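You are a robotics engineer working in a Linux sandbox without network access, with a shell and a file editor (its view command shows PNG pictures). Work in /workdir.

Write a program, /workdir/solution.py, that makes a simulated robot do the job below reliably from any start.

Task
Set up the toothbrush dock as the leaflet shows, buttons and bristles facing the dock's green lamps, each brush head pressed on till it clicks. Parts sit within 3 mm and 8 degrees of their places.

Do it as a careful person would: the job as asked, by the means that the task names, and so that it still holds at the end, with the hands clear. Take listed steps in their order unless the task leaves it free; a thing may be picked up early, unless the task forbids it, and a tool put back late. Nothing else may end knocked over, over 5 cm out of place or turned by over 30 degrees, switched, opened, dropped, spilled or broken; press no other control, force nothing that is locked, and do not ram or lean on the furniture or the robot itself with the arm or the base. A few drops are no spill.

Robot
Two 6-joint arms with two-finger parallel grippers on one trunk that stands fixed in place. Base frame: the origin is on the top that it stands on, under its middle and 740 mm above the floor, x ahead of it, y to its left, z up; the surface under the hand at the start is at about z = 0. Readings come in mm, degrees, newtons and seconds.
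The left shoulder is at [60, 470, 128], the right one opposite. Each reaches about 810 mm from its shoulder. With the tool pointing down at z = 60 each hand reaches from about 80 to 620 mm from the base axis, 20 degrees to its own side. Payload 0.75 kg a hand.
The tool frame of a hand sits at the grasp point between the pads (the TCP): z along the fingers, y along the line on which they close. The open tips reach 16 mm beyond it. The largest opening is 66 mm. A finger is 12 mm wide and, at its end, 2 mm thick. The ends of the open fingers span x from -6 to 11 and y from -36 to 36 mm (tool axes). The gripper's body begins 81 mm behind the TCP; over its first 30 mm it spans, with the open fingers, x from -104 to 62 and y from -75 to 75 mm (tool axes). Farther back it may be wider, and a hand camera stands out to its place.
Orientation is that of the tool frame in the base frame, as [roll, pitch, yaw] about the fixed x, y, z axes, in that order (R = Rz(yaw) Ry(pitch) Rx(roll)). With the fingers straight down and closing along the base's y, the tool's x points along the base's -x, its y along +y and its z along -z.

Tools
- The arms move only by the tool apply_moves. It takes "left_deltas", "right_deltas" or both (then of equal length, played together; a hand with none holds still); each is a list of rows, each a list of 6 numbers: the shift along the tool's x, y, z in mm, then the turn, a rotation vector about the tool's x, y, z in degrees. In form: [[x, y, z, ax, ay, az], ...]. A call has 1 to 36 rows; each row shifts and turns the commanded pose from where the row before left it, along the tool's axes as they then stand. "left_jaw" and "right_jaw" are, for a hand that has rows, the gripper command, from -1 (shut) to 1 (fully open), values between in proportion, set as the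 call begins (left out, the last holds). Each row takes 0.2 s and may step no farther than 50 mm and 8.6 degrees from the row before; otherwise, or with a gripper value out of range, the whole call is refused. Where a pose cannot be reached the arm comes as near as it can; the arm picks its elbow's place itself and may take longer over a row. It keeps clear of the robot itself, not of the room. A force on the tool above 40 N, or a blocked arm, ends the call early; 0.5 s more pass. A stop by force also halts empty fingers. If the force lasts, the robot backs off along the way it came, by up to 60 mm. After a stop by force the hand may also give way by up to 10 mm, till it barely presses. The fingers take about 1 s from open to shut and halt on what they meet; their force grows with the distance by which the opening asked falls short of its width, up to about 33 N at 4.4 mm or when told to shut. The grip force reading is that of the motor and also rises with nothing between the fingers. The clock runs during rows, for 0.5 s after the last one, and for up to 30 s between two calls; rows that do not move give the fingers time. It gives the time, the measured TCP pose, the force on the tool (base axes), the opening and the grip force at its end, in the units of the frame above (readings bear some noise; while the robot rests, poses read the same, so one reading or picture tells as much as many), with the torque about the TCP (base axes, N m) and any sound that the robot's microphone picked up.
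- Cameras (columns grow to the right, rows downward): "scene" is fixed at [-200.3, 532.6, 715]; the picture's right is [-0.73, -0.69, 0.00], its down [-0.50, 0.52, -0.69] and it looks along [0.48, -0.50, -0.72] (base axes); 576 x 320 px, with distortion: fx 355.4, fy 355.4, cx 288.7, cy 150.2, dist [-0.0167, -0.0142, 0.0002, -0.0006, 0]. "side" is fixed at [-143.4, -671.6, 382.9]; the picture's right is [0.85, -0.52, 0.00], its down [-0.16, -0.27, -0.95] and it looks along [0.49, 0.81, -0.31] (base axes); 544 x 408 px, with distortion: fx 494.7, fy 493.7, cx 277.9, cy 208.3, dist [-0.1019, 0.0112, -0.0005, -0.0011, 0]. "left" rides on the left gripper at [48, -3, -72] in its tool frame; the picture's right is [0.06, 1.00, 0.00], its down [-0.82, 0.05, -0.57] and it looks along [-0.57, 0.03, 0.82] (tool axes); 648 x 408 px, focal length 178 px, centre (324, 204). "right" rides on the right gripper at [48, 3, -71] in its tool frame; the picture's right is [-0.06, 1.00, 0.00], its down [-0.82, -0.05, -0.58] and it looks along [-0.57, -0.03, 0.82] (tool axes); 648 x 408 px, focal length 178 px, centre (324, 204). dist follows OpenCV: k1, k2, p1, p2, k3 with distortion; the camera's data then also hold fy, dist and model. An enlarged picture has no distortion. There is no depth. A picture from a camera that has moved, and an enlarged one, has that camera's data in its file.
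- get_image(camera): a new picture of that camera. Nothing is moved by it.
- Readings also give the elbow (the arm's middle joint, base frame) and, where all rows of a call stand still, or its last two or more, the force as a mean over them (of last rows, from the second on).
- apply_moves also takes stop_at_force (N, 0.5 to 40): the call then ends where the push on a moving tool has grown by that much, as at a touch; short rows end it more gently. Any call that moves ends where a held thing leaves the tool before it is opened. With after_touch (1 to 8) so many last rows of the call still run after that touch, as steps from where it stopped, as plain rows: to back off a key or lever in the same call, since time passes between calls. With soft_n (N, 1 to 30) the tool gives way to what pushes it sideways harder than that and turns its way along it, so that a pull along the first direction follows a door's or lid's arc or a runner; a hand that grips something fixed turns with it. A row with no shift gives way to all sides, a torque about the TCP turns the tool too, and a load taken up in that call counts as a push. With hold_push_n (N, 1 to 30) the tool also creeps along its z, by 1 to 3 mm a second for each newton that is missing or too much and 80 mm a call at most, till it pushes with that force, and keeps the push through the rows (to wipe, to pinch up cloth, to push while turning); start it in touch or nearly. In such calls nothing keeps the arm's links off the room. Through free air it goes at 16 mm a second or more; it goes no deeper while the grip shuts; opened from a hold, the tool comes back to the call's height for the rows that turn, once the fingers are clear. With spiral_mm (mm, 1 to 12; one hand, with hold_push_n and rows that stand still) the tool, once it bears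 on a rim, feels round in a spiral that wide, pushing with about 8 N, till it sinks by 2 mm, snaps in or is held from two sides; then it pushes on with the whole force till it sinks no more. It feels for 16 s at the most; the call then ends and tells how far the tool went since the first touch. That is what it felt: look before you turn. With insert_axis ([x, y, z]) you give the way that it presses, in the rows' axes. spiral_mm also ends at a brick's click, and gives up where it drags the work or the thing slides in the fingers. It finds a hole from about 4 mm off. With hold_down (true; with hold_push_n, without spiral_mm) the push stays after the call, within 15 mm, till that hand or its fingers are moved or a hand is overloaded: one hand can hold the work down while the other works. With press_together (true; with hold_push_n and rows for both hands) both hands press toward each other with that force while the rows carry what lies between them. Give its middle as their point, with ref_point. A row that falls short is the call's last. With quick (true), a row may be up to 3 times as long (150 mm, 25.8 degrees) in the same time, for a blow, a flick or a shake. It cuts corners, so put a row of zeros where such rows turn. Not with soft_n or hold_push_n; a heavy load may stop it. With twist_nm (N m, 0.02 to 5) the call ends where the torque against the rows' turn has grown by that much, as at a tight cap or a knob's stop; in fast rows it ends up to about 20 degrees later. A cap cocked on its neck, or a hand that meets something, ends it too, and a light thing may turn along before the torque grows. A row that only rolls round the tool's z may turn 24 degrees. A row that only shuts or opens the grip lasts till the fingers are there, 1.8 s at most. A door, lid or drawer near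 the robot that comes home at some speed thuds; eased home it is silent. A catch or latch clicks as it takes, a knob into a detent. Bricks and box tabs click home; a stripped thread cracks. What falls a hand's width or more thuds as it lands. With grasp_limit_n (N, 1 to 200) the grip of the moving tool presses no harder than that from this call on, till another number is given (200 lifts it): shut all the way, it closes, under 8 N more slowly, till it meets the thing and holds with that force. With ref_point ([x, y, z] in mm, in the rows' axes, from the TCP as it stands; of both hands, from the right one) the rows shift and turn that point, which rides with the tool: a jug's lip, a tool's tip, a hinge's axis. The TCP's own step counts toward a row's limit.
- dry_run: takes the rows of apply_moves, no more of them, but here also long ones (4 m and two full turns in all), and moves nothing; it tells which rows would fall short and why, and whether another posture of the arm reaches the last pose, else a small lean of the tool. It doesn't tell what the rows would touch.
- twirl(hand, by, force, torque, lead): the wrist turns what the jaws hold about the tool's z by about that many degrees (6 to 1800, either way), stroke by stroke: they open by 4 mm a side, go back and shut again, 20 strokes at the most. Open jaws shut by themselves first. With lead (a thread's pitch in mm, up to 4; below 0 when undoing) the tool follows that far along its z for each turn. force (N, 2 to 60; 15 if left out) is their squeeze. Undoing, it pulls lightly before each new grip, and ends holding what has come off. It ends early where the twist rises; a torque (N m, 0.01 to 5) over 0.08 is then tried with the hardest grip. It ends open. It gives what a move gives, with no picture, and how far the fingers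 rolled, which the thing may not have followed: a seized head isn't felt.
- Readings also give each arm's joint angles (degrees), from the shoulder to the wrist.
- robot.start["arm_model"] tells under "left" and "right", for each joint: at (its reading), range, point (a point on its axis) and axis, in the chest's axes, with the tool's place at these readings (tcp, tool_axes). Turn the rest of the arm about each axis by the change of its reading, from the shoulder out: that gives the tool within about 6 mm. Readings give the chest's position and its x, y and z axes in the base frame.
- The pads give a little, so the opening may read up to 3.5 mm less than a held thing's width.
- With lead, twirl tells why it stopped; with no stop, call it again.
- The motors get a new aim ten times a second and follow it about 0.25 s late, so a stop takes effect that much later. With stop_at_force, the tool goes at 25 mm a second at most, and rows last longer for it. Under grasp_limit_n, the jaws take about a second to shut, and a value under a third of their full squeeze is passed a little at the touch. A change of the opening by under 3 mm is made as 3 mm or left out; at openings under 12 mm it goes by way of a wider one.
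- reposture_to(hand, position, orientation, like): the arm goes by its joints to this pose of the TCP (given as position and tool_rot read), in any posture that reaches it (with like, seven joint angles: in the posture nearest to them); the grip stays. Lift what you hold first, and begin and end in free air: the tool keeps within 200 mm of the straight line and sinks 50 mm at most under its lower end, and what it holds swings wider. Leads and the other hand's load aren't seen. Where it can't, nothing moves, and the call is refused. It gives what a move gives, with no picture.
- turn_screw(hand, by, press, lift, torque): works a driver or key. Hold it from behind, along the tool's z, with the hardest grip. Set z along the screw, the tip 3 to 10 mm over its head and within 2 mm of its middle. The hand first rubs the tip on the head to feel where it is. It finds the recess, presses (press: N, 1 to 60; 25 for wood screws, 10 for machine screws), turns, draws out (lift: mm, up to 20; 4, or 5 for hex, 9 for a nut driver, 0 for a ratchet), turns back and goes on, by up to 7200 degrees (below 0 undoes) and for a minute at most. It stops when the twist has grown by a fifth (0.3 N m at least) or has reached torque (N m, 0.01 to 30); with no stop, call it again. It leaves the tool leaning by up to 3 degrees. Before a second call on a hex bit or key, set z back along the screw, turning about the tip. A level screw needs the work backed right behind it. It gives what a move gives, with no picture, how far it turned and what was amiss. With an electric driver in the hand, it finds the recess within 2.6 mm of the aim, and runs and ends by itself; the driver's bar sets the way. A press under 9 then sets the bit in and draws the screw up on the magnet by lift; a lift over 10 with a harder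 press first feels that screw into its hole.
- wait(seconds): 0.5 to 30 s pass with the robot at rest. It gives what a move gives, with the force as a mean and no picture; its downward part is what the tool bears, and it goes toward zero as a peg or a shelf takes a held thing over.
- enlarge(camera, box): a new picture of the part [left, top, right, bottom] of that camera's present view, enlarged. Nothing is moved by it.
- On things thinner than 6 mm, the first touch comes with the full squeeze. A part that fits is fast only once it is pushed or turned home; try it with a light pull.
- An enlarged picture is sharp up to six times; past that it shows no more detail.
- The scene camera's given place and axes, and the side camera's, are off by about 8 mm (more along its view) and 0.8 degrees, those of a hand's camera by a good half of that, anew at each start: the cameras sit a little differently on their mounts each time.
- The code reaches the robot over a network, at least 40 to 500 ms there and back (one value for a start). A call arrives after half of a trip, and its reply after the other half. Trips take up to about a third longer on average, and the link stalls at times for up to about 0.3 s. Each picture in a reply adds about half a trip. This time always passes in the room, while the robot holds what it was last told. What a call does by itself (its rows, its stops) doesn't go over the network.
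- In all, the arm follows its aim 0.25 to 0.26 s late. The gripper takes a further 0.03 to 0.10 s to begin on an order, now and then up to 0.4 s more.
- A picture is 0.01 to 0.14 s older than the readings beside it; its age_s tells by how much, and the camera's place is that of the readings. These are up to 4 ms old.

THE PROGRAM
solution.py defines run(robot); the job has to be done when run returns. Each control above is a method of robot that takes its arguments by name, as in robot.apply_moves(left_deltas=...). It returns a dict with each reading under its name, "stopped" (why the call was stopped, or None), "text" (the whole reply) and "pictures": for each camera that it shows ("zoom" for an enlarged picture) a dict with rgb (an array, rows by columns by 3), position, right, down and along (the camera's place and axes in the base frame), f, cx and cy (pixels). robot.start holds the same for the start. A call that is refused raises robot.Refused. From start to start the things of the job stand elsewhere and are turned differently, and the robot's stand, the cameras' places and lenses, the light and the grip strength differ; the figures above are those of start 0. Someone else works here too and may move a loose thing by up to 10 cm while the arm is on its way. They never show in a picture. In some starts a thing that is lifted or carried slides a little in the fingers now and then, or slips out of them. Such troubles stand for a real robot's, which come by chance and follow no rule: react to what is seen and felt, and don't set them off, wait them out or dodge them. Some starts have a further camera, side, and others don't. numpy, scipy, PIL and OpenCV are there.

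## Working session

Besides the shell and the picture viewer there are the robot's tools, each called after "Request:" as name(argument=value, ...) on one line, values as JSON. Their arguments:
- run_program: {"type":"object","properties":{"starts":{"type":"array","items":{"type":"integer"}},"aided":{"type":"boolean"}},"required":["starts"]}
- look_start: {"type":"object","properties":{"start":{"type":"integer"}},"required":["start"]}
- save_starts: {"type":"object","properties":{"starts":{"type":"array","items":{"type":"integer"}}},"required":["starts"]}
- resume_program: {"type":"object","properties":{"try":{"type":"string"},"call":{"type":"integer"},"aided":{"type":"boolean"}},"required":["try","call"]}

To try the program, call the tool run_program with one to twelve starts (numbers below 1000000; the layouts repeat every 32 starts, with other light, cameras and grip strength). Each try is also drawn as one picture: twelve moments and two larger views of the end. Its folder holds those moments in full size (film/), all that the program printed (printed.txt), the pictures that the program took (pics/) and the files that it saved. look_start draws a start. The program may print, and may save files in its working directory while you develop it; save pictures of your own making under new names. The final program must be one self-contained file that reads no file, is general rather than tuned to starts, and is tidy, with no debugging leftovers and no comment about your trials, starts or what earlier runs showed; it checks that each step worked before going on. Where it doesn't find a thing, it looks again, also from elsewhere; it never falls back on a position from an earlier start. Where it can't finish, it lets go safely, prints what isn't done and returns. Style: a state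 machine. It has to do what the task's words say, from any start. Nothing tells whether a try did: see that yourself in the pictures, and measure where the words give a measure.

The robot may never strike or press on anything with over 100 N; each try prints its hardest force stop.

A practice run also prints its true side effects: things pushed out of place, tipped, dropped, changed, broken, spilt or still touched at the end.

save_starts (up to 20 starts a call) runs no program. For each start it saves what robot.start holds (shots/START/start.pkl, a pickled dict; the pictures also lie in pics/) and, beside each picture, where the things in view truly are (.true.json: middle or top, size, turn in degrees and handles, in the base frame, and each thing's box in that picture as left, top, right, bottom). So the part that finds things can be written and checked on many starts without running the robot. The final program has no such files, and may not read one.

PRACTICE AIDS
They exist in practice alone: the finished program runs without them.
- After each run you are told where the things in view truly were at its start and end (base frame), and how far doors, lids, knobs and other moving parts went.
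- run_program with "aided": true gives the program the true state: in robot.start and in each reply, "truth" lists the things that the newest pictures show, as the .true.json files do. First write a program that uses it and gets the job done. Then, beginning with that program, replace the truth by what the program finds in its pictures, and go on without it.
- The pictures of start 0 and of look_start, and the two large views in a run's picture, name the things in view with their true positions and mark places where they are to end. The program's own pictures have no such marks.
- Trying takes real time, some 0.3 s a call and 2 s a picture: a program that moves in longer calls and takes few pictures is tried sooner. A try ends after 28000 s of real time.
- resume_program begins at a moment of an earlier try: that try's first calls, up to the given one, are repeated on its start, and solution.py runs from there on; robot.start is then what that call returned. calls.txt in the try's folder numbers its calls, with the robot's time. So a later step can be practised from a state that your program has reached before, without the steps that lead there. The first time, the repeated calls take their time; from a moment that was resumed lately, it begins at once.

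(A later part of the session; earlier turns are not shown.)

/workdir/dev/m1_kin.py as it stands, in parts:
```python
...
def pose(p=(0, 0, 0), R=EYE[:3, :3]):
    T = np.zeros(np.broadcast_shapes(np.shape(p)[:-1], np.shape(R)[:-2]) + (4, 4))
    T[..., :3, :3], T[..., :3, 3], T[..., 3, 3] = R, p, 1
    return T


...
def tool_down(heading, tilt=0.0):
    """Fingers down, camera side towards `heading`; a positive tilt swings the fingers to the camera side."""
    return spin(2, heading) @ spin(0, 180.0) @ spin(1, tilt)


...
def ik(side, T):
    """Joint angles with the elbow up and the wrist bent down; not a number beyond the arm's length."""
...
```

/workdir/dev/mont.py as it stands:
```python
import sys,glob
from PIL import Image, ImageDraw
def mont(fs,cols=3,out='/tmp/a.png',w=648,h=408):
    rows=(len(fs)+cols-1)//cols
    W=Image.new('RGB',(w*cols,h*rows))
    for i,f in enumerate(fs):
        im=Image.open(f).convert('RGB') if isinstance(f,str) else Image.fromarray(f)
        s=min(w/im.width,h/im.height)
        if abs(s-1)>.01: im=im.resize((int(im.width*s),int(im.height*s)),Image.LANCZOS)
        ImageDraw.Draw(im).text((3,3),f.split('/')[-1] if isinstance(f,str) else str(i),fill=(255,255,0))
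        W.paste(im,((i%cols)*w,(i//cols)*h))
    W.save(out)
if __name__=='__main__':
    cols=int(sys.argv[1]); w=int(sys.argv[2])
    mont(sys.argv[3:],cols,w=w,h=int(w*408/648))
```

```bash
cd /workdir; wc -l solution.py dev/m[1-8]*.py; grep -v "   mv" runs/013_start0/log.txt | cut -c1-190
```

```text
  1900 solution.py
   181 dev/m1_kin.py
   135 dev/m2_shape.py
   155 dev/m3_edge.py
   160 dev/m4_parts.py
   203 dev/m5_arm.py
   293 dev/m6_space.py
   267 dev/m7_eyes.py
   469 dev/m8_job.py
  3763 total
[0 t0] STATE RAISE_HANDS  real 0 cpu 0
[4 t9] INTERRUPTED the place is out of reach
[4 t9] STATE RECOVER  real 2 cpu 0
[4 t9] STATE SURVEY  real 2 cpu 0
[16 t28]  fit 1 dock l share 0.61 n 134 miss 0.10 f 366 moved [ 1.6  -2.28  2.6   0.66 -0.11  1.06]
[16 t28]  fit 2 dock l share 1.00 n 218 miss 0.16 f 366 moved [ 0.09  0.1  -0.16  0.42  0.01  0.01]
[18 t35]  fit 3 dock l share 0.99 n 216 miss 0.19 f 649 moved [-2.48  0.01  3.43 -0.17 -0.69 -0.32]
[18 t35]  fit 4 dock l share 0.99 n 216 miss 0.19 f 649 moved [ 0.   -0.01 -0.01 -0.01 -0.01  0.  ]
[20 t37]  fit 5 dock l share 1.00 n 218 miss 0.17 f 880 moved [ 0.89  0.53  2.03 -0.45 -0.17 -0.09]
[20 t37]  fit 6 dock l share 1.00 n 218 miss 0.17 f 880 moved [-0.02 -0.01  0.02 -0.01  0.01  0.  ]
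[22 t44]  fit 7 dock l share 1.00 n 218 miss 0.16 f 744 moved [ 0.37  0.66 -1.01  0.12  0.18 -0.04]
[22 t44]  fit 8 dock l share 1.00 n 218 miss 0.16 f 744 moved [-0.    0.01 -0.02  0.01  0.01  0.  ]
[25 t54]  fit 9 dock r share 1.00 n 218 miss 0.19 f 391 moved [ 4.2   2.49  3.19 -1.32  2.   -0.34]
[25 t54]  fit 10 dock r share 1.00 n 218 miss 0.19 f 391 moved [ 0.   -0.01 -0.   -0.08  0.01  0.  ]
[27 t62]  fit 11 dock r share 1.00 n 217 miss 0.18 f 491 moved [-0.4   1.86  0.89 -0.11  0.36  0.19]
[27 t62]  fit 12 dock r share 1.00 n 217 miss 0.19 f 491 moved [-0.01 -0.01 -0.01 -0.01  0.   -0.  ]
[29 t66]  fit 13 dock r share 1.00 n 218 miss 0.12 f 841 moved [-1.94  2.59 -1.69 -0.28  0.31 -0.04]
[29 t66]  fit 14 dock r share 1.00 n 218 miss 0.12 f 841 moved [-0.01  0.   -0.01 -0.    0.    0.  ]
[31 t68]  fit 15 dock r share 1.00 n 218 miss 0.12 f 677 moved [ 1.79 -0.06 -1.56 -0.22  0.05  0.05]
[31 t68]  fit 16 dock r share 1.00 n 218 miss 0.11 f 677 moved [-0.01  0.   -0.03 -0.01  0.02  0.  ]
[31 t68] guess leaflet 1.34 [528.44 -38.3    0.     0.     0.   -78.  ]
[33 t76]  fit 17 leaflet r share 0.59 n 60 miss 0.27 f 178 moved [ 7.26 -3.29 -3.02 -0.71 -0.09  1.9 ]
[33 t76] guess handle block 0.4 [ 266. -164.    0.    0.    0.   60.]
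[35 t79]  fit 18 handle block r share 0.75 n 105 miss 0.14 f 630 moved [  5.69  12.02 -55.63   1.99  -0.09   0.05]
[35 t79] guess peg board 0.93 [ 266. -150.    0.    0.    0.   54.]
[37 t81]  fit 19 peg board r share 1.00 n 12 miss 0.24 f 783 moved [-2.59 -0.04 -0.26 -0.01  0.03  4.42]
[39 t89]  fit 20 peg board r share 0.00 n 0 miss 0.00 f 579 moved [0. 0. 0. 0. 0. 0.]
[39 t89] guess peg board 0.31 [ 287. -108.    0.    0.    0.   60.]
[41 t92]  fit 21 peg board r share 0.00 n 0 miss 9.00 f 843 moved [-1.36  2.    0.01  0.01  0.    1.54]
[43 t94]  fit 22 peg board r share 0.04 n 2 miss 0.28 f 841 moved [-0.18 -9.61 -0.44 -0.02 -0.05 11.76]
[43 t94] guess peg board 0.3 [ 238. -192.    0.    0.    0.   60.]
[45 t96]  fit 23 peg board r share 0.76 n 26 miss 0.19 f 751 moved [-0.03 -5.07 -0.07  0.   -0.01  2.03]
[45 t96] guess drip tray 0.16 [133. 459.   0.   0.   0.  90.]
[48 t102]  fit 24 drip tray l share 0.14 n 25 miss 0.19 f 870 moved [ -0.08 -10.81  -1.85   0.01   0.29   1.08]
[49 t108] INTERRUPTED a pose was out of reach
[49 t108] STATE RECOVER  real 39 cpu 5
[50 t109] STATE SURVEY  real 39 cpu 5
[61 t126] guess drip tray 0.4 [ 84. 221.   0.   0.   0. 150.]
[64 t134]  fit 25 drip tray l share 0.85 n 155 miss 0.40 f 826 moved [-1.37 -9.4  -2.42 -0.22 -0.14 -0.31]
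[64 t134] guess black handle 0.55 [298. 404.   0.   0.   0.   0.]
[66 t139]  fit 26 black handle l share 0.61 n 130 miss 0.38 f 687 moved [  1.01 -16.28   2.23  -0.12   0.09 179.79]
[69 t149]  fit 27 black handle l share 0.58 n 140 miss 0.29 f 655 moved [  0.08 -10.11   3.7   -0.11   0.21   1.51]
[71 t153]  fit 28 black handle l share 0.59 n 124 miss 0.49 f 778 moved [  0.63 -12.97   3.11  -0.42   0.43  -0.09]
[71 t153]  fit 29 black handle l share 0.71 n 169 miss 0.54 f 778 moved [-1.08 -0.71  0.23 -0.2   0.36  3.8 ]
[71 t153] guess pink handle 0.7 [294. 244.   0.   0.   0.   0.]
[73 t162]  fit 30 pink handle l share 0.67 n 164 miss 0.56 f 698 moved [ -0.84   7.58   3.89  -2.13  -2.21 173.77]
[73 t162]  fit 31 pink handle l share 0.81 n 215 miss 0.45 f 698 moved [ 2.37 -4.22  0.16 -1.61 -0.92  0.37]
[73 t162] guess teal handle 0.6 [290. 316.   0.   0.   0.   0.]
[75 t164]  fit 32 teal handle l share 0.65 n 156 miss 0.36 f 691 moved [ -8.11   3.2    4.16  -0.1   -0.46 167.79]
[75 t164]  fit 33 teal handle l share 0.69 n 184 miss 0.34 f 691 moved [ 0.26 -0.57  0.   -0.21 -0.1   0.28]
[75 t164] guess green ring 0.7 [ 198. -299.    0.    0.    0.    0.]
[78 t171]  fit 34 green ring r share 0.98 n 55 miss 0.39 f 857 moved [ 5.59 -0.56 17.68 -1.85 -0.64 -0.13]
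[78 t171] guess orange ring 0.23 [102. -35.   0.   0.   0.   0.]
[80 t176]  fit 35 orange ring r share 1.00 n 63 miss 0.29 f 974 moved [-2.08  1.27 -0.6  -2.86 -2.22 -0.04]
[80 t176] guess brush head 1 1.22 [ 242. -192.    0.    0.    0.    0.]
[82 t180]  fit 36 brush head 1 r share 0.40 n 30 miss 0.61 f 854 moved [   1.04   -8.03   10.79    1.29   -1.32 -112.37]
[84 t183]  fit 37 brush head 1 r share 0.56 n 43 miss 0.83 f 1071 moved [   5.35    7.29   -2.17    0.57   -5.5  -121.13]
[84 t183] guess brush head 2 0.63 [426.51 -80.93   7.7  -89.75  -7.85   7.85]
[86 t188]  fit 38 brush head 2 r share 1.00 n 10 miss 0.47 f 586 moved [ 4.67 -2.41  1.72 -2.66 -1.7  89.91]
[88 t190]  fit 39 brush head 2 r share 0.88 n 14 miss 0.80 f 577 moved [  6.52  -3.87   6.1  -11.66  -3.14 134.53]
[88 t190] guess brush head 2 0.63 [ 294. -104.    0.    0.    0.    0.]
[90 t193]  fit 40 brush head 2 r share 0.56 n 15 miss 0.69 f 1071 moved [ 1.9   9.16 -7.45 -0.41 -0.9  56.46]
[92 t197]  fit 41 brush head 2 r share 0.83 n 80 miss 0.51 f 993 moved [   4.45   -8.44   12.61    4.3    -3.92 -121.46]
[92 t197] guess brush head 3 0.63 [426.51 -80.93   7.7  -89.75  -7.85   7.85]
[94 t202]  fit 42 brush head 3 r share 1.00 n 13 miss 0.51 f 580 moved [  5.06  -2.8    3.29  -5.74  -1.1  134.84]
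[96 t204]  fit 43 brush head 3 r share 1.00 n 11 miss 0.66 f 573 moved [ 5.12 -2.81  3.31 -1.13 -5.71 -0.08]
[96 t204] guess brush head 3 0.59 [414.51 -32.93   7.7  -89.75  -7.85   7.85]
[98 t206]  fit 44 brush head 3 r share 0.49 n 25 miss 0.97 f 587 moved [ 4.92  0.73  1.34 -1.61  0.39 62.86]
[100 t208]  fit 45 brush head 3 r share 0.64 n 25 miss 0.92 f 583 moved [ 8.57  4.26  6.07 -6.28  0.57 74.19]
[126 t267]   survey dock [281.8  58.5   0. ] -103.9 0.0 off [-13.2  -5.5] -0.9
[126 t267]   survey leaflet [526.7 -46.1  -3. ] -76.1 0.7 off [-1.7 -0.5] -0.1
[126 t267]   survey handle block [ 263.6 -174.     0. ] 59.6 0.0 off [ -35.4 -495. ] 154.6
[126 t267]   survey peg board [ 255.5 -184.9    0. ] 59.3 0.0 off [-28.5 -32.9] 179.3
[126 t267]   survey drip tray [ 78.8 239.3   0. ] 145.8 0.0 off [-10.2  -0.7] -1.2
[126 t267]   survey black handle [299.  377.4   3.3] -120.3 0.4 off [-5.4 -8.6] -3.3
[126 t267]   survey pink handle [283.  251.    3.9] -81.8 0.2 off [-10.   -5.4] -0.8
[126 t267]   survey teal handle [290.3 315.8   4.2] -87.9 0.2 off [-8.5 -5.6] -0.9
[126 t267]   survey green ring [ 209.7 -287.4   17.7] -0.1 2.0 off [-2.4  4.7] -86.1
[126 t267]   survey yellow ring None
[126 t267]   survey orange ring [ 96.3 -29.9  -0.6] -0.0 3.6 off [-8.8 -4.6] 150.0
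[126 t267]   survey brush head 1 [ 240.  -195.    -2.2] -121.2 4.6 off [-16.7   6.5] -1.2
[126 t267]   survey brush head 2 [ 303.  -101.9   12.6] -121.5 4.8 off [-9.1  1.8] -1.5
[126 t267]   survey brush head 3 [439.6 -35.4   3.4] 91.5 95.0 off [119.5 103.8] -148.5
[126 t267]   errors [-4.14 -0.53 -2.24 -0.01  0.09 -0.07 -1.32  0.11 -0.09  0.54 -0.09 -0.6   0.   -0.    0.03 -0.07  0.04 -0.   -1.59  1.76  3.64  0.11 -0.22 -0.17]
[126 t267]   errors [-2.59  7.13  1.66 -4.28 -3.    0.03  0.53 -2.33  0.61 -0.81  3.38  1.25  0.    0.02 -0.16  0.97 -0.14  0.   -4.73 21.61 -5.37  2.35  0.64  0.53]
[126 t267]   resid l 0 [-67. -16. 108.  16.  65. -56.] [-0.18 -0.04  0.16 -0.12 -0.05 -0.07]
[126 t267]   resid l 0 [-42.  23.  47. -13. 119. 148.] [-0.26 -0.1   0.41 -0.13  0.05  0.03]
[126 t267]   resid l 0 [-41. -27. 112.  -2.  75. 152.] [ 0.22 -0.25  0.49 -0.38 -0.   -0.02]
[126 t267]   resid l 0 [-69.  30.  29.   9. 116. -39.] [ 0.22 -0.03 -0.38  0.01  0.21  0.01]
[126 t267]   resid r 0 [  62.   19.   60.    4.   96. -108.] [ 1.77  1.97  4.8   5.37 -3.6  -0.2 ]
[126 t267]   resid r 0 [ 30.  14.  55.  33. 101. 100.] [ 1.44  0.17  6.56  2.73 -0.9   0.59]
[126 t267]   resid r 0 [ 64. -13.  92.  -0.  87.  72.] [ 2.97  0.73  3.36  0.36 -1.55  0.24]
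[126 t267]   resid r 0 [ 68.  13.  56. -10. 110.  70.] [ 0.8   0.26  7.12  0.32 -1.51 -0.37]
[126 t267]   resid r 1 [  50.   13.   68.   14.  101. -113.] [  5.22   3.36 -35.51  -4.36   1.88   0.01]
[126 t267]   resid r 2 [49.  9. 76.  7. 92. 62.] [-0.85 -0.    0.02 -0.   -0.01 -0.  ]
[126 t267]   resid l 3 [-37. -26. 112. -25.  98.  88.] [ 0.   -0.03 -0.68 -0.09 -0.35 -0.16]
[126 t267] STATE CHOOSE  real 99 cpu 15
[126 t267] STATE PARK  real 99 cpu 15
```

```bash
cd /workdir; ls runs/013_start0/pics | grep -v zoom | grep png | head -30 | tr '\n' ' '; grep "^\[4[89] " runs/013_start0/log.txt | cut -c1-400; cd dev; python3 - <<'E'
from m1_kin import *
np.set_printoptions(precision=0,suppress=True)
L=(((250, 260, 315, 180, 30), (290, 230, 320, 180, 0), (310, 230, 320, 180, -24)),
            ((200, 130, 300, 150, 20), (330, 400, 320, 90, -15), (330, 140, 310, -150, -15)),
            ((180, 330, 310, -120, 10), (260, 110, 300, 100, 0), (350, 330, 320, 180, -12)))
for a in L:
    for x,y,z,h,t in a: print(ik('left',pose((x,y,z),tool_down(h,t))))
E
cd ..; python3 dev/mont.py 3 520 $(ls runs/013_start0/pics/*.png | grep -v "zoom\|000_" | head -9)
```

```text
000_left.png 000_right.png 000_scene.png 000_side.png 007_left.png 009_left.png 014_right.png 016_right.png 068_left.png 070_left.png 074_right.png 076_right.png 078_right.png 129_left.png 131_left.png 135_right.png 137_right.png 139_right.png 143_left.png 145_left.png 147_left.png 151_right.png 153_right.png 155_right.png [48 t102]  fit 24 drip tray l share 0.14 n 25 miss 0.19 f 870 moved [ -0.08 -10.81  -1.85   0.01   0.29   1.08]
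[49 t108]    mv l 25 [105. 556. 333.] err [ 3.01 -0.56  0.01  0.71 -0.32 -4.62] F [0. 0. 2.] w 66.0  left hand out of reach, approached as far as the arm can: row 24 (row 24: the arm would meet the robot's body; short by 6.0 mm and 7.0 degrees)
[49 t108] INTERRUPTED a pose was out of reach
[49 t108] STATE RECOVER  real 39 cpu 5
[-36.   1.  77. -21. 125. -44.]
[-46.  -3.  75.   0. 107. -46.]
[-55. -11.  88.  19.  89. -53.]
[-62.  15.  58. -12. 123. -37.]
[ -4. -15.  89. -15. 104.  82.]
[-58.  16.  54.  16. 109. -82.]
[ -39.  -32.  104.  -10.  106. -102.]
[-61.  13.  59.   0. 108.  19.]
[-29. -12.  86.   6.  95. -28.]
```

View /tmp/a.png

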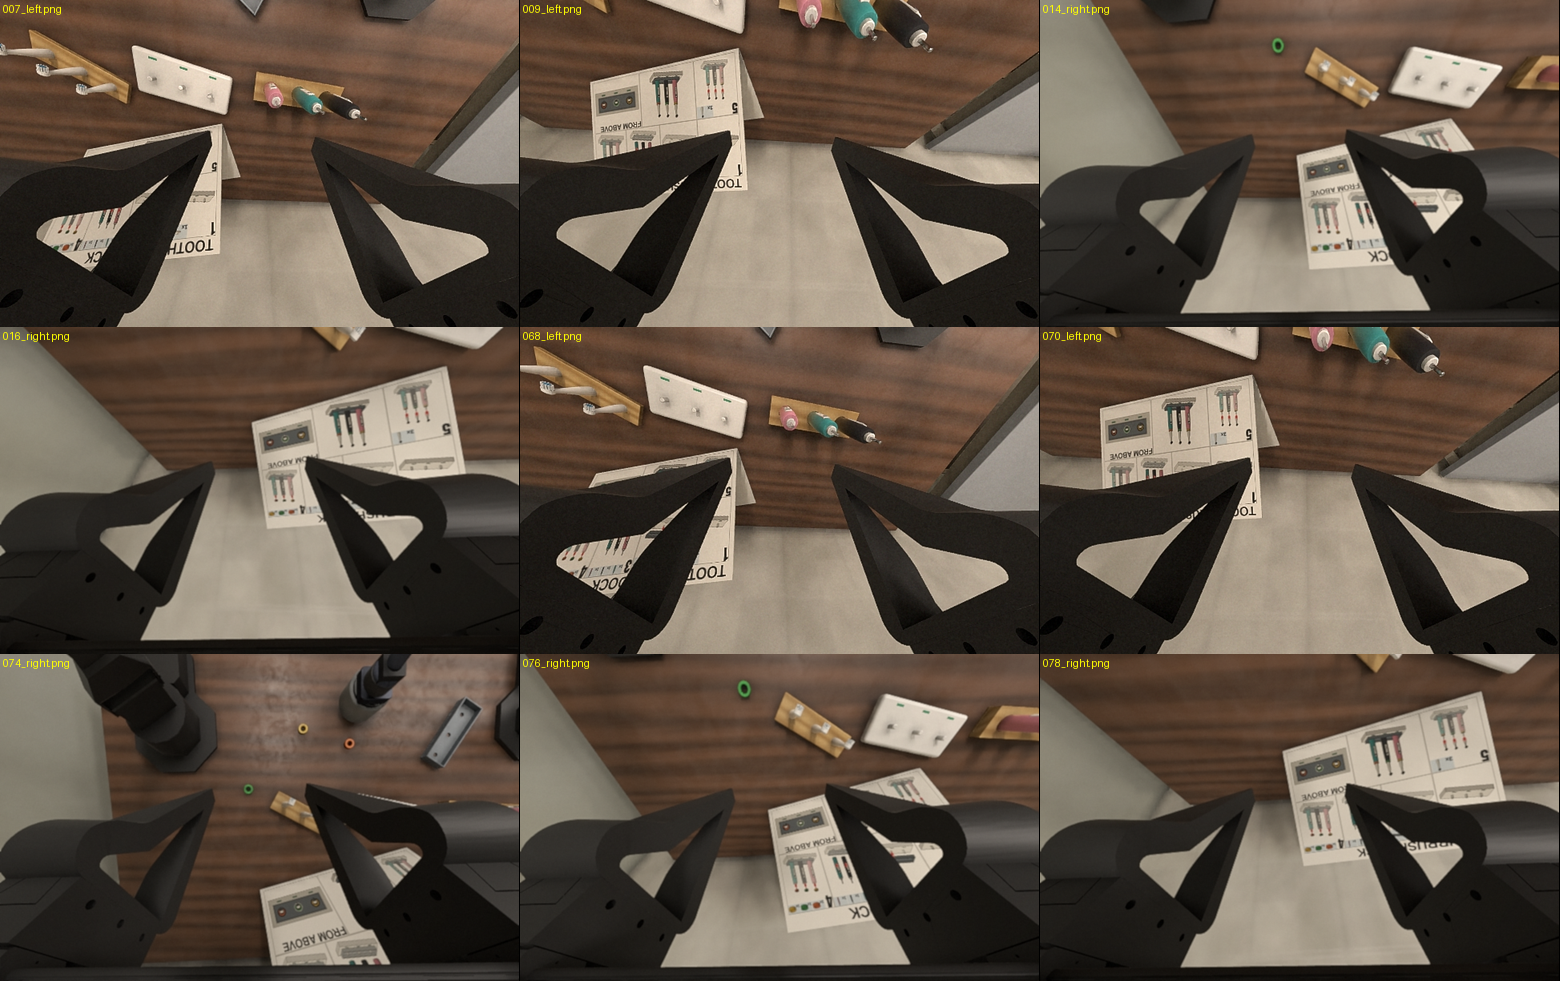

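```bash
cd /workdir/dev; wc -l *.py head.txt; cat head.txt; cat build.py; cat m1_kin.py
```

```text
    17 build.py
    41 dbg.py
    39 dev_trace.py
    22 e1.py
    59 e2.py
    27 e3.py
    35 e4.py
    21 e5.py
    23 e6.py
    21 e7.py
    20 layouts.py
     3 m0_dev.py
   181 m1_kin.py
   135 m2_shape.py
   155 m3_edge.py
   160 m4_parts.py
   203 m5_arm.py
   293 m6_space.py
   267 m7_eyes.py
   469 m8_job.py
    15 mont.py
   128 old_m1.py
    51 probe2.py
    50 probe_lib.py
    17 t1.py
    30 t10.py
    18 t11.py
    42 t12.py
    27 t13.py
    29 t14.py
    35 t15.py
     8 t2.py
    27 t3.py
    19 t4.py
    32 t5.py
    53 t6.py
    20 t7.py
    20 t8.py
    10 t9.py
    23 vf.py
     2 x1.py
     1 head.txt
  2848 total
"""Sets up the toothbrush dock: drip tray, handles, name rings, brush heads."""
import sys,re
final='final' in sys.argv; extra=[a for a in sys.argv[1:] if a.endswith('.py')]
mods=['m1_kin','m2_shape','m3_edge','m4_parts','m5_arm','m6_space','m7_eyes','m8_job']
top,body=[],[]
for m in mods:
    for l in open(f'/workdir/dev/{m}.py').read().rstrip().split('\n')+['','']:
        if l.endswith('# BUILD-DROP') or (final and l.endswith('# DEV')): continue
        if l.endswith('# BUILD-TOP'): top.append(l.replace('  # BUILD-TOP','')); continue
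        body.append(l)
top=sorted(set(top),key=lambda l:('scipy' in l,'enum' not in l,l))
head=open('/workdir/dev/head.txt').read()
src=head+'\n'.join(top)+'\n\n'+'\n'.join(body).rstrip()+'\n'
if not final:
    src=src.replace('    Job(robot).run()','    Job(_Spy(robot)).run()')+'\n'+open('/workdir/dev/dev_trace.py').read()
    for e in extra: src+='\n'+open('/workdir/dev/'+e).read()
else: src=src.replace(' as trouble:',':')
compile(src,'solution.py','exec'); open('/workdir/solution.py','w').write(src); print(len(src.splitlines()),'lines')
import numpy as np  # BUILD-TOP
import cv2  # BUILD-TOP
from scipy.spatial.transform import Rotation  # BUILD-TOP
# ---------------------------------------------------------------- poses

EYE = np.eye(4)
UP = np.array([0.0, 0.0, 1.0])


def unit(v):
    v = np.asarray(v, float)
    return v / np.maximum(np.linalg.norm(v, axis=-1, keepdims=True), 1e-12)


def wrap(angle):
    return (angle + 180.0) % 360.0 - 180.0


def ramp(x, lo, hi):
    return np.clip((x - lo) / (hi - lo), 0, 1)


def rot(vec):
    """Rotation matrix of a rotation vector in degrees."""
    return cv2.Rodrigues(np.radians(np.asarray(vec, float)))[0]


def spin(axis, angle):
    """Rotation matrices about the x, y or z axis (0, 1, 2) for any array of angles in degrees."""
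    angle = np.radians(angle)
    i, j = (axis + 1) % 3, (axis + 2) % 3
    R = np.zeros(np.shape(angle) + (3, 3))
    R[..., axis, axis] = 1
    R[..., i, i] = R[..., j, j] = np.cos(angle)
    R[..., j, i], R[..., i, j] = np.sin(angle), -np.sin(angle)
    return R


def pose(p=(0, 0, 0), R=EYE[:3, :3]):
    T = np.zeros(np.broadcast_shapes(np.shape(p)[:-1], np.shape(R)[:-2]) + (4, 4))
    T[..., :3, :3], T[..., :3, 3], T[..., 3, 3] = R, p, 1
    return T


def upright(x, y, z, yaw):
    return pose((x, y, z), spin(2, yaw))


def inv(T):
    R = np.swapaxes(T[..., :3, :3], -1, -2)
    return pose(-(R @ T[..., :3, 3:])[..., 0], R)


def carry(T, points):
    points = np.asarray(points, float)
    if T.ndim == 2:
        return points @ T[:3, :3].T + T[:3, 3]
    return points @ np.swapaxes(T[..., :3, :3], -1, -2) + T[..., None, :3, 3]


def shifted(T, d):
    return pose(T[..., :3, 3] + d, T[..., :3, :3])


def turned_about(T, point, R):
    return pose(point, R) @ pose(-np.asarray(point, float)) @ T


def step_of(v):
    """Pose of a shift (mm) and a rotation vector (degrees)."""
    return pose(v[:3], rot(v[3:6]))


def six(T):
    return np.concatenate([T[..., :3, 3], Rotation.from_matrix(T[..., :3, :3]).as_rotvec(degrees=True)], -1)


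def yaw_of(T):
    return np.degrees(np.arctan2(T[1, 0] - T[0, 1], T[0, 0] + T[1, 1]))


def lean_of(T):
    return np.degrees(np.arccos(np.clip(T[2, 2], -1, 1)))


def swing(a, b):
    """Shortest rotation that takes direction a to direction b."""
    axis = np.cross(unit(a), unit(b))
    return rot(unit(axis) * np.degrees(np.arctan2(np.linalg.norm(axis), unit(a) @ unit(b))))


def tool_down(heading, tilt=0.0):
    """Fingers down, camera side towards `heading`; a positive tilt swings the fingers to the camera side."""
    return spin(2, heading) @ spin(0, 180.0) @ spin(1, tilt)


def adjoint(T):
    """Carries a small step given in the axes of T into the axes of the frame that T is given in."""
    R, (x, y, z) = T[:3, :3], T[:3, 3]
    A = np.zeros((6, 6))
    A[:3, :3] = A[3:, 3:] = R
    A[:3, 3:] = np.radians(np.array([[0, -z, y], [z, 0, -x], [-y, x, 0]]) @ R)
    return A


def spread_of(*sigmas):
    return np.diag(np.square(np.array(sigmas, float)))


def moved_spread(T, cov):
    A = adjoint(T)
    return A @ cov @ A.T


def mesh(*axes):
    """All combinations of the values on each axis, one flat array an axis."""
    return [a.ravel() for a in np.meshgrid(*[np.asarray(a, float) for a in axes], indexing="ij")]


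# ---------------------------------------------------------------- arm kinematics

SHOULDER = {"left": np.array([60.0, 470.0, 128.0]), "right": np.array([60.0, -470.0, 128.0])}
UPPER_ARM, ELBOW_OFFSET, FOREARM, HAND = 300.0, 59.55, 300.0, 199.7
Q_LOW = np.array([-76.0, -70.0, 14.0, -120.0, 14.0, -172.0])
Q_HIGH = np.array([76.0, 68.0, 160.0, 120.0, 124.0, 172.0])


def chain(side, q):
    """Tool pose, a point on each joint's axis, and the axes, for joint angles in degrees."""
    q = np.asarray(q, float)
    R, p = np.broadcast_to(np.eye(3), q.shape[:-1] + (3, 3)), np.broadcast_to(SHOULDER[side], q.shape[:-1] + (3,))
    points, axes = [], []
    links = ((0, 0, 0), (ELBOW_OFFSET, 0, UPPER_ARM), (0, 0, FOREARM), (0, 0, 0), (0, 0, 0), (0, 0, HAND))
    for joint, (axis, link) in enumerate(zip((2, 1, 1, 2, 1, 2), links)):
        points.append(p)
        axes.append(R[..., axis])
        R = R @ spin(axis, q[..., joint])
        p = p + R @ np.array(link, float)
    return pose(p, R), np.stack(points, -2), np.stack(axes, -2)


def fk(side, q):
    return chain(side, q)[0]


def jacobian(side, q, point):
    """Shift (mm) and turn (degrees) of a point that rides on the tool, in base axes, per degree of each joint."""
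    _, points, axes = chain(side, q)
    return np.vstack([np.radians(np.cross(axes, point - points)).T, axes.T])


def ik(side, T):
    """Joint angles with the elbow up and the wrist bent down; not a number beyond the arm's length."""
    w = T[..., :3, 3] - HAND * T[..., :3, 2] - SHOULDER[side]
    upper, span = np.hypot(UPPER_ARM, ELBOW_OFFSET), np.linalg.norm(w, axis=-1)
    span = np.where((span > 60) & (span < upper + FOREARM - 0.01), span, np.nan)
    slope = np.arctan2(np.hypot(w[..., 0], w[..., 1]), w[..., 2])
    first = slope - np.arccos((upper ** 2 + span ** 2 - FOREARM ** 2) / (2 * upper * span))
    second = slope + np.arccos((FOREARM ** 2 + span ** 2 - upper ** 2) / (2 * FOREARM * span))
    turn, lift = np.arctan2(w[..., 1], w[..., 0]), first - np.arctan2(ELBOW_OFFSET, UPPER_ARM)
    M = spin(1, -np.degrees(second)) @ spin(2, -np.degrees(turn)) @ T[..., :3, :3]
    return np.degrees(np.stack([turn, lift, second - lift, np.arctan2(M[..., 1, 2], M[..., 0, 2]),
                                np.arccos(np.clip(M[..., 2, 2], -1, 1)), np.arctan2(M[..., 2, 1], -M[..., 2, 0])], -1))


def joint_room(q):
    """Degrees left to the nearest working limit of a joint."""
    return np.nan_to_num(np.minimum(q - Q_LOW, Q_HIGH - q), nan=-90.0).min(-1)


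def weight_torques(side, q):
    """Rough torque (N m) of the arm's own weight about each joint."""
    T, points, axes = chain(side, q)
    torque = np.zeros(np.shape(q))
    for mass, centre, joints in ((0.8, points[..., 1:3, :].mean(-2), 2), (0.7, points[..., 2:4, :].mean(-2), 3),
                                 (0.9, T[..., :3, 3] - 115 * T[..., :3, 2], 6)):
        lever = centre[..., None, :] - points[..., :joints, :]
        torque[..., :joints] += (np.cross(lever, -0.00981 * mass * UP) * axes[..., :joints, :]).sum(-1)
    return torque
```

```bash
cd /workdir/dev; cat m2_shape.py m3_edge.py
```

```text
from m1_kin import *  # BUILD-DROP
from scipy.spatial import ConvexHull  # BUILD-TOP
# ---------------------------------------------------------------- shapes

WHITE, BLACK, SLATE, STEEL, WOOD, PINK, TEAL, YELLOW, GREEN, ORANGE, LAMP, BUTTON = range(12)


def box_corners(size, centre):
    signs = np.array([[a, b, c] for a in (-1, 1) for b in (-1, 1) for c in (-1, 1)])
    return signs * np.asarray(size, float) / 2 + centre


class Shape:
    """A rigid thing: the outlines that it shows to a camera and the solids that block a view."""

    def __init__(self, plain=False):
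        self.plain = plain               # of one colour, so that only its outer contour shows
        self.edges = np.zeros((0, 15))   # point, tangent, two face normals, fillet radius, stuff, marking
        self.skin = np.zeros((0, 9))     # round surfaces: centre, axis, radius, slope, stuff
        self.hulls, self.cones, self.corners = [], [], np.zeros((0, 3))
        self.cover = self                # the shape with which it hides other things

    def _add(self, p, t, n1, n2, fillet, stuff, marking):
        cols = [np.broadcast_to(np.asarray(v, float), p.shape) for v in (p, unit(t), unit(n1), unit(n2))]
        self.edges = np.vstack([self.edges, np.hstack(cols + [np.tile([fillet, stuff, marking], (len(p), 1))])])
        return self

    def line(self, a, b, n1, n2, stuff, gap, fillet=0.0, marking=False):
        """Edge between two faces; a marking lies on face n1 and has its outside towards n2."""
        a, b = np.asarray(a, float), np.asarray(b, float)
        n = max(2, int(round(np.linalg.norm(b - a) / gap)))
        return self._add(a + np.outer((np.arange(n) + 0.5) / n, b - a), b - a, n1, n2, fillet, stuff, marking)

    def circle(self, radius, z, n1, n2, stuff, count, fillet=0.0, marking=False, frame=EYE):
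        """Round edge about the frame's z; its face normals are given as (radial, axial)."""
        a = (np.arange(count) + 0.5) * 2 * np.pi / count
        R = frame[:3, :3]
        out, axis = np.column_stack([np.cos(a), np.sin(a), 0 * a]) @ R.T, R[:, 2]
        return self._add(frame[:3, 3] + radius * out + z * axis, np.cross(axis, out),
                         n1[0] * out + n1[1] * axis, n2[0] * out + n2[1] * axis, fillet, stuff, marking)

    def patch(self, size, frame, stuff, gap):
        """Rectangular marking in the frame's x-y plane."""
        pts = carry(frame, [[a * size[0] / 2, b * size[1] / 2, 0] for a, b in ((-1, -1), (1, -1), (1, 1), (-1, 1))])
        for a, b in zip(pts, np.roll(pts, -1, 0)):
            self.line(a, b, frame[:3, 2], np.cross(b - a, frame[:3, 2]), stuff, gap, marking=True)
        return self

    def solid(self, points):
        planes = np.unique(ConvexHull(points).equations.round(5), axis=0)
        self.hulls.append(planes)
        self.corners = np.vstack([self.corners, points])
        return self

    def box(self, size, centre, stuff, gap, fillet=0.0, solid=True):
        half, axes = np.asarray(size, float) / 2 - fillet, np.eye(3)
        for k in range(3):
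            i, j = (k + 1) % 3, (k + 2) % 3
            for si in (-1, 1):
                for sj in (-1, 1):
                    mid = np.asarray(centre) + si * half[i] * axes[i] + sj * half[j] * axes[j]
                    self.line(mid - half[k] * axes[k], mid + half[k] * axes[k], si * axes[i], sj * axes[j], stuff, gap, fillet)
        if solid:
            self.solid(box_corners(np.asarray(size) - 0.6 * fillet, centre))
        return self

    def turned(self, profile, stuff, gap, count=24, frame=EYE, solid=True):
        """Body of revolution about the frame's z; the profile runs upwards as (radius, z)."""
        profile = np.asarray(profile, float)
        normals = [(0, -1)] + [tuple(unit([z1 - z0, r0 - r1])) for (r0, z0), (r1, z1) in zip(profile, profile[1:])] + [(0, 1)]
        for (r, z), n1, n2 in zip(profile, normals, normals[1:]):
            self.circle(r, z, n1, n2, stuff, count, frame=frame)
            self.corners = np.vstack([self.corners, carry(frame, box_corners((2 * r, 2 * r, 0), (0, 0, z))[::2])])
        for (r0, z0), (r1, z1) in zip(profile, profile[1:]):
            n = int(round((z1 - z0) / gap))
            for k in (np.arange(n) + 0.5) / max(n, 1):
                centre = carry(frame, (0, 0, z0 + k * (z1 - z0)))
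                self.skin = np.vstack([self.skin, np.r_[centre, frame[:3, 2], r0 + k * (r1 - r0), (r1 - r0) / (z1 - z0), stuff]])
            if solid:
                self.cones.append((inv(frame), r0, z0, r1, z1))
        return self

    def outline(self, eye):
        """Points of the visible outline, the outward normals of their sight planes, and the stuff inside."""
        p, t, n1, n2 = (self.edges[:, k:k + 3] for k in (0, 3, 6, 9))
        fillet, stuff, marking = self.edges[:, 12:].T
        v = eye - p
        v = v - t * (v * t).sum(1, keepdims=True)
        dist, v = np.linalg.norm(v, axis=1), unit(v)
        m = np.cross(t, v)
        m *= np.where((m * np.where(marking[:, None] > 0, n2, n1 + n2)).sum(1) < 0, -1, 1)[:, None]
        sine = np.clip(fillet / np.maximum(dist, 1e-6), 0, 1)
        m = m * np.sqrt(1 - sine ** 2)[:, None] + v * sine[:, None]
        f1, f2 = (v * n1).sum(1) - sine, (v * n2).sum(1) - sine
        seen = np.where(marking > 0, f1 > 0.08, f1 * f2 < 0)
        points, normals, stuffs = [(p + fillet[:, None] * m)[seen]], [m[seen]], [stuff[seen]]
        if len(self.skin):
            c, axis, r, slope = self.skin[:, :3], self.skin[:, 3:6], self.skin[:, 6], self.skin[:, 7]
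            along = ((eye - c) * axis).sum(1)
            aside = eye - c - axis * along[:, None]
            cosine = (r + slope * along) / np.maximum(np.linalg.norm(aside, axis=1), 1e-6)
            seen, cosine = np.abs(cosine) < 0.95, np.clip(cosine, -1, 1)[:, None]
            for sign in (-1, 1):
                out = unit(aside) * cosine + sign * np.cross(axis, unit(aside)) * np.sqrt(1 - cosine ** 2)
                points.append((c + r[:, None] * out)[seen])
                normals.append(unit(out - slope[:, None] * axis)[seen])
                stuffs.append(self.skin[seen, 8])
        points, normals, stuffs = np.vstack(points), np.vstack(normals), np.concatenate(stuffs).astype(int)
        depth = -200.0 if self.plain else 1.5
        free = ~self.blocks(eye, points + 0.35 * normals + depth * unit(eye - points), -0.1)
        return points[free], normals[free], stuffs[free]

    def blocks(self, eye, points, margin):
        """Which lines of sight from the eye to these points pass through the thing, grown by a margin."""
        hit = np.zeros(len(points), bool)
        for planes in self.hulls:
            start, rate = planes[:, :3] @ eye + planes[:, 3] - margin, (points - eye) @ planes[:, :3].T
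            cut = -start / np.where(np.abs(rate) < 1e-9, 1e-9, rate)
            hit |= np.where(rate < -1e-9, cut, 0).max(1, initial=0) < np.where(rate >= -1e-9, cut, 1).min(1, initial=1)
        for back, r0, z0, r1, z1 in self.cones:
            e = carry(back, eye)
            d = carry(back, points) - e
            dz = np.where(np.abs(d[:, 2]) < 1e-9, 1e-9, d[:, 2])
            grow = max(margin, 0)
            ta, tb = (z0 - grow - e[2]) / dz, (z1 + grow - e[2]) / dz
            lo, hi = np.maximum(np.minimum(ta, tb), 0), np.minimum(np.maximum(ta, tb), 1)
            k = (r1 - r0) / (z1 - z0 + 2 * grow)
            ra, rb = r0 + margin + k * (e[2] - z0 + grow), k * dz
            A, B = d[:, 0] ** 2 + d[:, 1] ** 2 - rb ** 2, d[:, :2] @ e[:2] - ra * rb
            nearest = np.clip(-B / np.where(np.abs(A) < 1e-9, 1e-9, A), lo, hi)
            depth = np.min([A * t * t + 2 * B * t for t in (lo, hi, nearest)], 0) + e[0] ** 2 + e[1] ** 2 - ra ** 2
            hit |= (lo < hi) & (depth < 0)
        return hit


from m2_shape import *  # BUILD-DROP
from scipy.ndimage import gaussian_filter1d  # BUILD-TOP
# ---------------------------------------------------------------- pictures and edge fitting


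class Picture:
    """A picture, white-balanced, with its camera's pose in whatever frame the things in it are sought."""

    def __init__(self, data):
        self.rgb = self.raw = np.asarray(data["rgb"], np.float32)
        self.f, self.centre = float(data["f"]), np.array([data["cx"], data["cy"]]) - 0.5
        self.size = np.array(self.raw.shape[1::-1])
        u, _, vt = np.linalg.svd(np.column_stack([data["right"], data["down"], data["along"]]))
        self.given = pose(data["position"], u @ vt)
        self.camera = self.given
        self.arm, self.q, self.opening = None, None, None   # the arm that took it, as it then stood

    def project(self, points):
        c = carry(inv(self.camera), points)
        return self.centre + self.f * c[..., :2] / np.maximum(c[..., 2:], 1.0)

    def rays(self, uv):
        uv = (np.atleast_2d(uv) - self.centre) / self.f
        return unit(np.column_stack([uv, np.ones(len(uv))])) @ self.camera[:3, :3].T

    def at_height(self, uv, z):
        d = self.rays(uv)
        return self.camera[:3, 3] + d * ((z - self.camera[2, 3]) / np.minimum(d[:, 2], -1e-3))[:, None]

    def holds(self, uv, border=2):
        return ((uv > border) & (uv < self.size - 1 - border)).all(-1)

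    def colours(self, uv):
        uv = np.asarray(uv, np.float32)
        return cv2.remap(self.rgb, uv[..., 0], uv[..., 1], cv2.INTER_LINEAR, borderMode=cv2.BORDER_REPLICATE)


def saturation(rgb):
    return np.ptp(rgb, axis=-1) / (rgb.max(-1) + 12)


def likeness(rgb, stuff):
    """How well colours fit a stuff, from 0 to 1."""
    top, sat = rgb.max(-1), saturation(rgb)
    r, g, b = rgb[..., 0], rgb[..., 1], rgb[..., 2]
    if stuff in (WHITE, BLACK, SLATE, STEEL, BUTTON):
        warm = (r - b) / (top + 12)
        if stuff == WHITE:
            return ramp(sat, 0.36, 0.2) * ramp(top, 50, 90)
        if stuff == BLACK:
            return ramp(warm, 0.3, 0.14) * ramp(top, 150, 100) * ramp(sat, 0.45, 0.3)
        if stuff == STEEL:
            return ramp(sat, 0.6, 0.4)
        return ramp(warm, 0.16, 0.04) * ramp(sat, 0.42, 0.3)
    hue = np.degrees(np.arctan2(np.sqrt(3) * (g - b), 2 * r - g - b))
    middle, width, weakest = HUES[stuff]
    return ramp(np.abs(wrap(hue - middle)), width + 8, width) * ramp(sat, weakest - 0.12, weakest)


HUES = {WOOD: (37, 5, 0.28), PINK: (-15, 16, 0.22), TEAL: (178, 16, 0.3), YELLOW: (48, 7, 0.56),
        GREEN: (125, 22, 0.36), ORANGE: (22, 7, 0.62), LAMP: (150, 22, 0.2)}


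def find_edges(pic, uv, normal, stuff, reach, keep=3):
    """The best few edges along each normal: their offsets in pixels and their merits."""
    offsets = np.arange(-reach - 5, reach + 6)
    along = np.column_stack([-normal[:, 1], normal[:, 0]])
    grid = uv[:, None] + offsets[None, :, None] * normal[:, None]
    profile = np.mean([pic.colours(grid + k * along[:, None]) for k in (-2, -1, 0, 1, 2)], 0)
    slope = gaussian_filter1d(profile, 1.0, axis=1, order=1)
    inside = (np.roll(profile, 2, 1) + np.roll(profile, 3, 1)) / 2
    outside = (np.roll(profile, -2, 1) + np.roll(profile, -3, 1)) / 2
    strength = np.linalg.norm(slope, axis=2)
    merit = 1 - np.exp(-np.maximum(strength - 1.0, 0) / (3 + 0.04 * np.minimum(inside.max(2), outside.max(2))))
    for kind in np.unique(stuff):
        rows = stuff == kind
        a, b = inside[rows], outside[rows]
        fits = likeness(a, kind)
        if kind == WHITE:
            fits *= np.maximum(ramp(a.min(2) - b.min(2), 0, 0.12 * a.min(2) + 8), ramp(saturation(b) - saturation(a), 0.05, 0.2))
        elif kind in (BLACK, BUTTON):
            fits *= ramp(b.max(2) - a.max(2), -4, 10)
        elif kind == SLATE:
            fits *= 1 - 0.8 * likeness(b, kind) * ramp(np.abs(a.max(2) - b.max(2)), 70, 35)
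        elif kind != STEEL:
            fits *= 1 - 0.7 * likeness(b, kind)
        merit[rows] *= fits
    before, after = np.roll(strength, 1, 1), np.roll(strength, -1, 1)
    merit *= (strength >= before) & (strength > after) & (np.abs(offsets) <= reach) & pic.holds(grid, 3)
    best = np.argsort(-merit, 1)[:, :keep]
    fine = offsets + np.clip(0.5 * (before - after) / np.minimum(before - 2 * strength + after, -1e-6), -0.5, 0.5)
    return np.take_along_axis(fine, best, 1), np.take_along_axis(merit, best, 1)


def sight_lines(pic, shape, T, others=(), margin=1.5):
    """A thing's unhidden outline in a picture: pixels, normals, stuff, and pixels moved per step of its pose."""
    M = inv(pic.camera) @ T
    points, normals, stuff = shape.outline(inv(M)[:3, 3])
    c = carry(M, points)
    uv = pic.centre + pic.f * c[:, :2] / np.maximum(c[:, 2:], 1.0)
    ok = (c[:, 2] > 12) & pic.holds(uv, 4)
    for other, place in others:
        if ok.any():
            back = inv(place)
            ok[ok] = ~other.cover.blocks(carry(back, pic.camera[:3, 3]), carry(back @ T, points[ok]), margin)
    points, normals, stuff, c, uv = points[ok], normals[ok], stuff[ok], c[ok], uv[ok]
    flat = (normals @ M[:3, :3].T)[:, :2]
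    scale = pic.f / (c[:, 2] * np.linalg.norm(flat, axis=1))
    return uv, unit(flat), stuff, np.hstack([normals, np.radians(np.cross(points, normals))]) * scale[:, None]


class Fit:
    """A pose found in pictures, the information that the edges gave about it, and the share of outline found."""

    def __init__(self, T, info, share, count, miss):
        self.T, self.info, self.share, self.count, self.miss = T, info, share, count, miss


def fit_pose(pics, shape, T, cov, others=(), start=None, rounds=5, margin=1.5):
    """Fits a shape's outline to the edges in pictures, given a prior pose and its covariance in the shape's axes."""
    prior, weight = T, np.linalg.inv(cov)
    T = T if start is None else start
    spread = cov
    fit = Fit(T, np.zeros((6, 6)), 0.0, 0, 0.0)
    for turn in range(rounds):
        rows, found, merits = [], [], []
        for pic in pics:
            uv, normal, stuff, J = sight_lines(pic, shape, T, others, margin)
            if len(uv):
                doubt = np.sqrt(np.einsum("ij,jk,ik->i", J, spread, J))
                offsets, merit = find_edges(pic, uv, normal, stuff, int(np.clip(2.5 * np.percentile(doubt, 85) + 3, 4, 70)))
                rows.append(J), found.append(offsets), merits.append(merit)
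        if sum(map(len, rows)) < 8:
            return fit
        J, found, merits = np.vstack(rows), np.vstack(found), np.vstack(merits)
        doubt = np.sqrt(np.einsum("ij,jk,ik->i", J, spread, J))
        away, step = six(inv(prior) @ T), np.zeros(6)
        for shrink in (1.5, 1.0, 0.7, 0.5, 0.35, 0.25, 0.17, 0.12):
            width = np.maximum(doubt * shrink, 0.7)[:, None]
            miss = found - (J @ step)[:, None]
            vote = merits * np.exp(-0.5 * (miss / width) ** 2)
            vote /= vote.sum(1, keepdims=True) + 0.08
            w = vote.sum(1) / width[:, 0] ** 2
            info = (J * w[:, None]).T @ J
            step = np.linalg.solve(info + weight, J.T @ ((vote * found).sum(1) / width[:, 0] ** 2) - weight @ away)
        T = T @ step_of(step)
        miss = np.where(merits > 0.15, np.abs(found - (J @ step)[:, None]), 99).min(1)
        good = miss < 1.5
        fit = Fit(T, info, good.mean(), int(good.sum()), float(np.sqrt(np.mean(miss[good] ** 2))) if good.any() else 9.0)
        spread = spread * 0.12
        if turn >= 1 and np.percentile(doubt, 85) < 6 and np.abs(J @ step).max() < 1.0:
            break
    return fit
```

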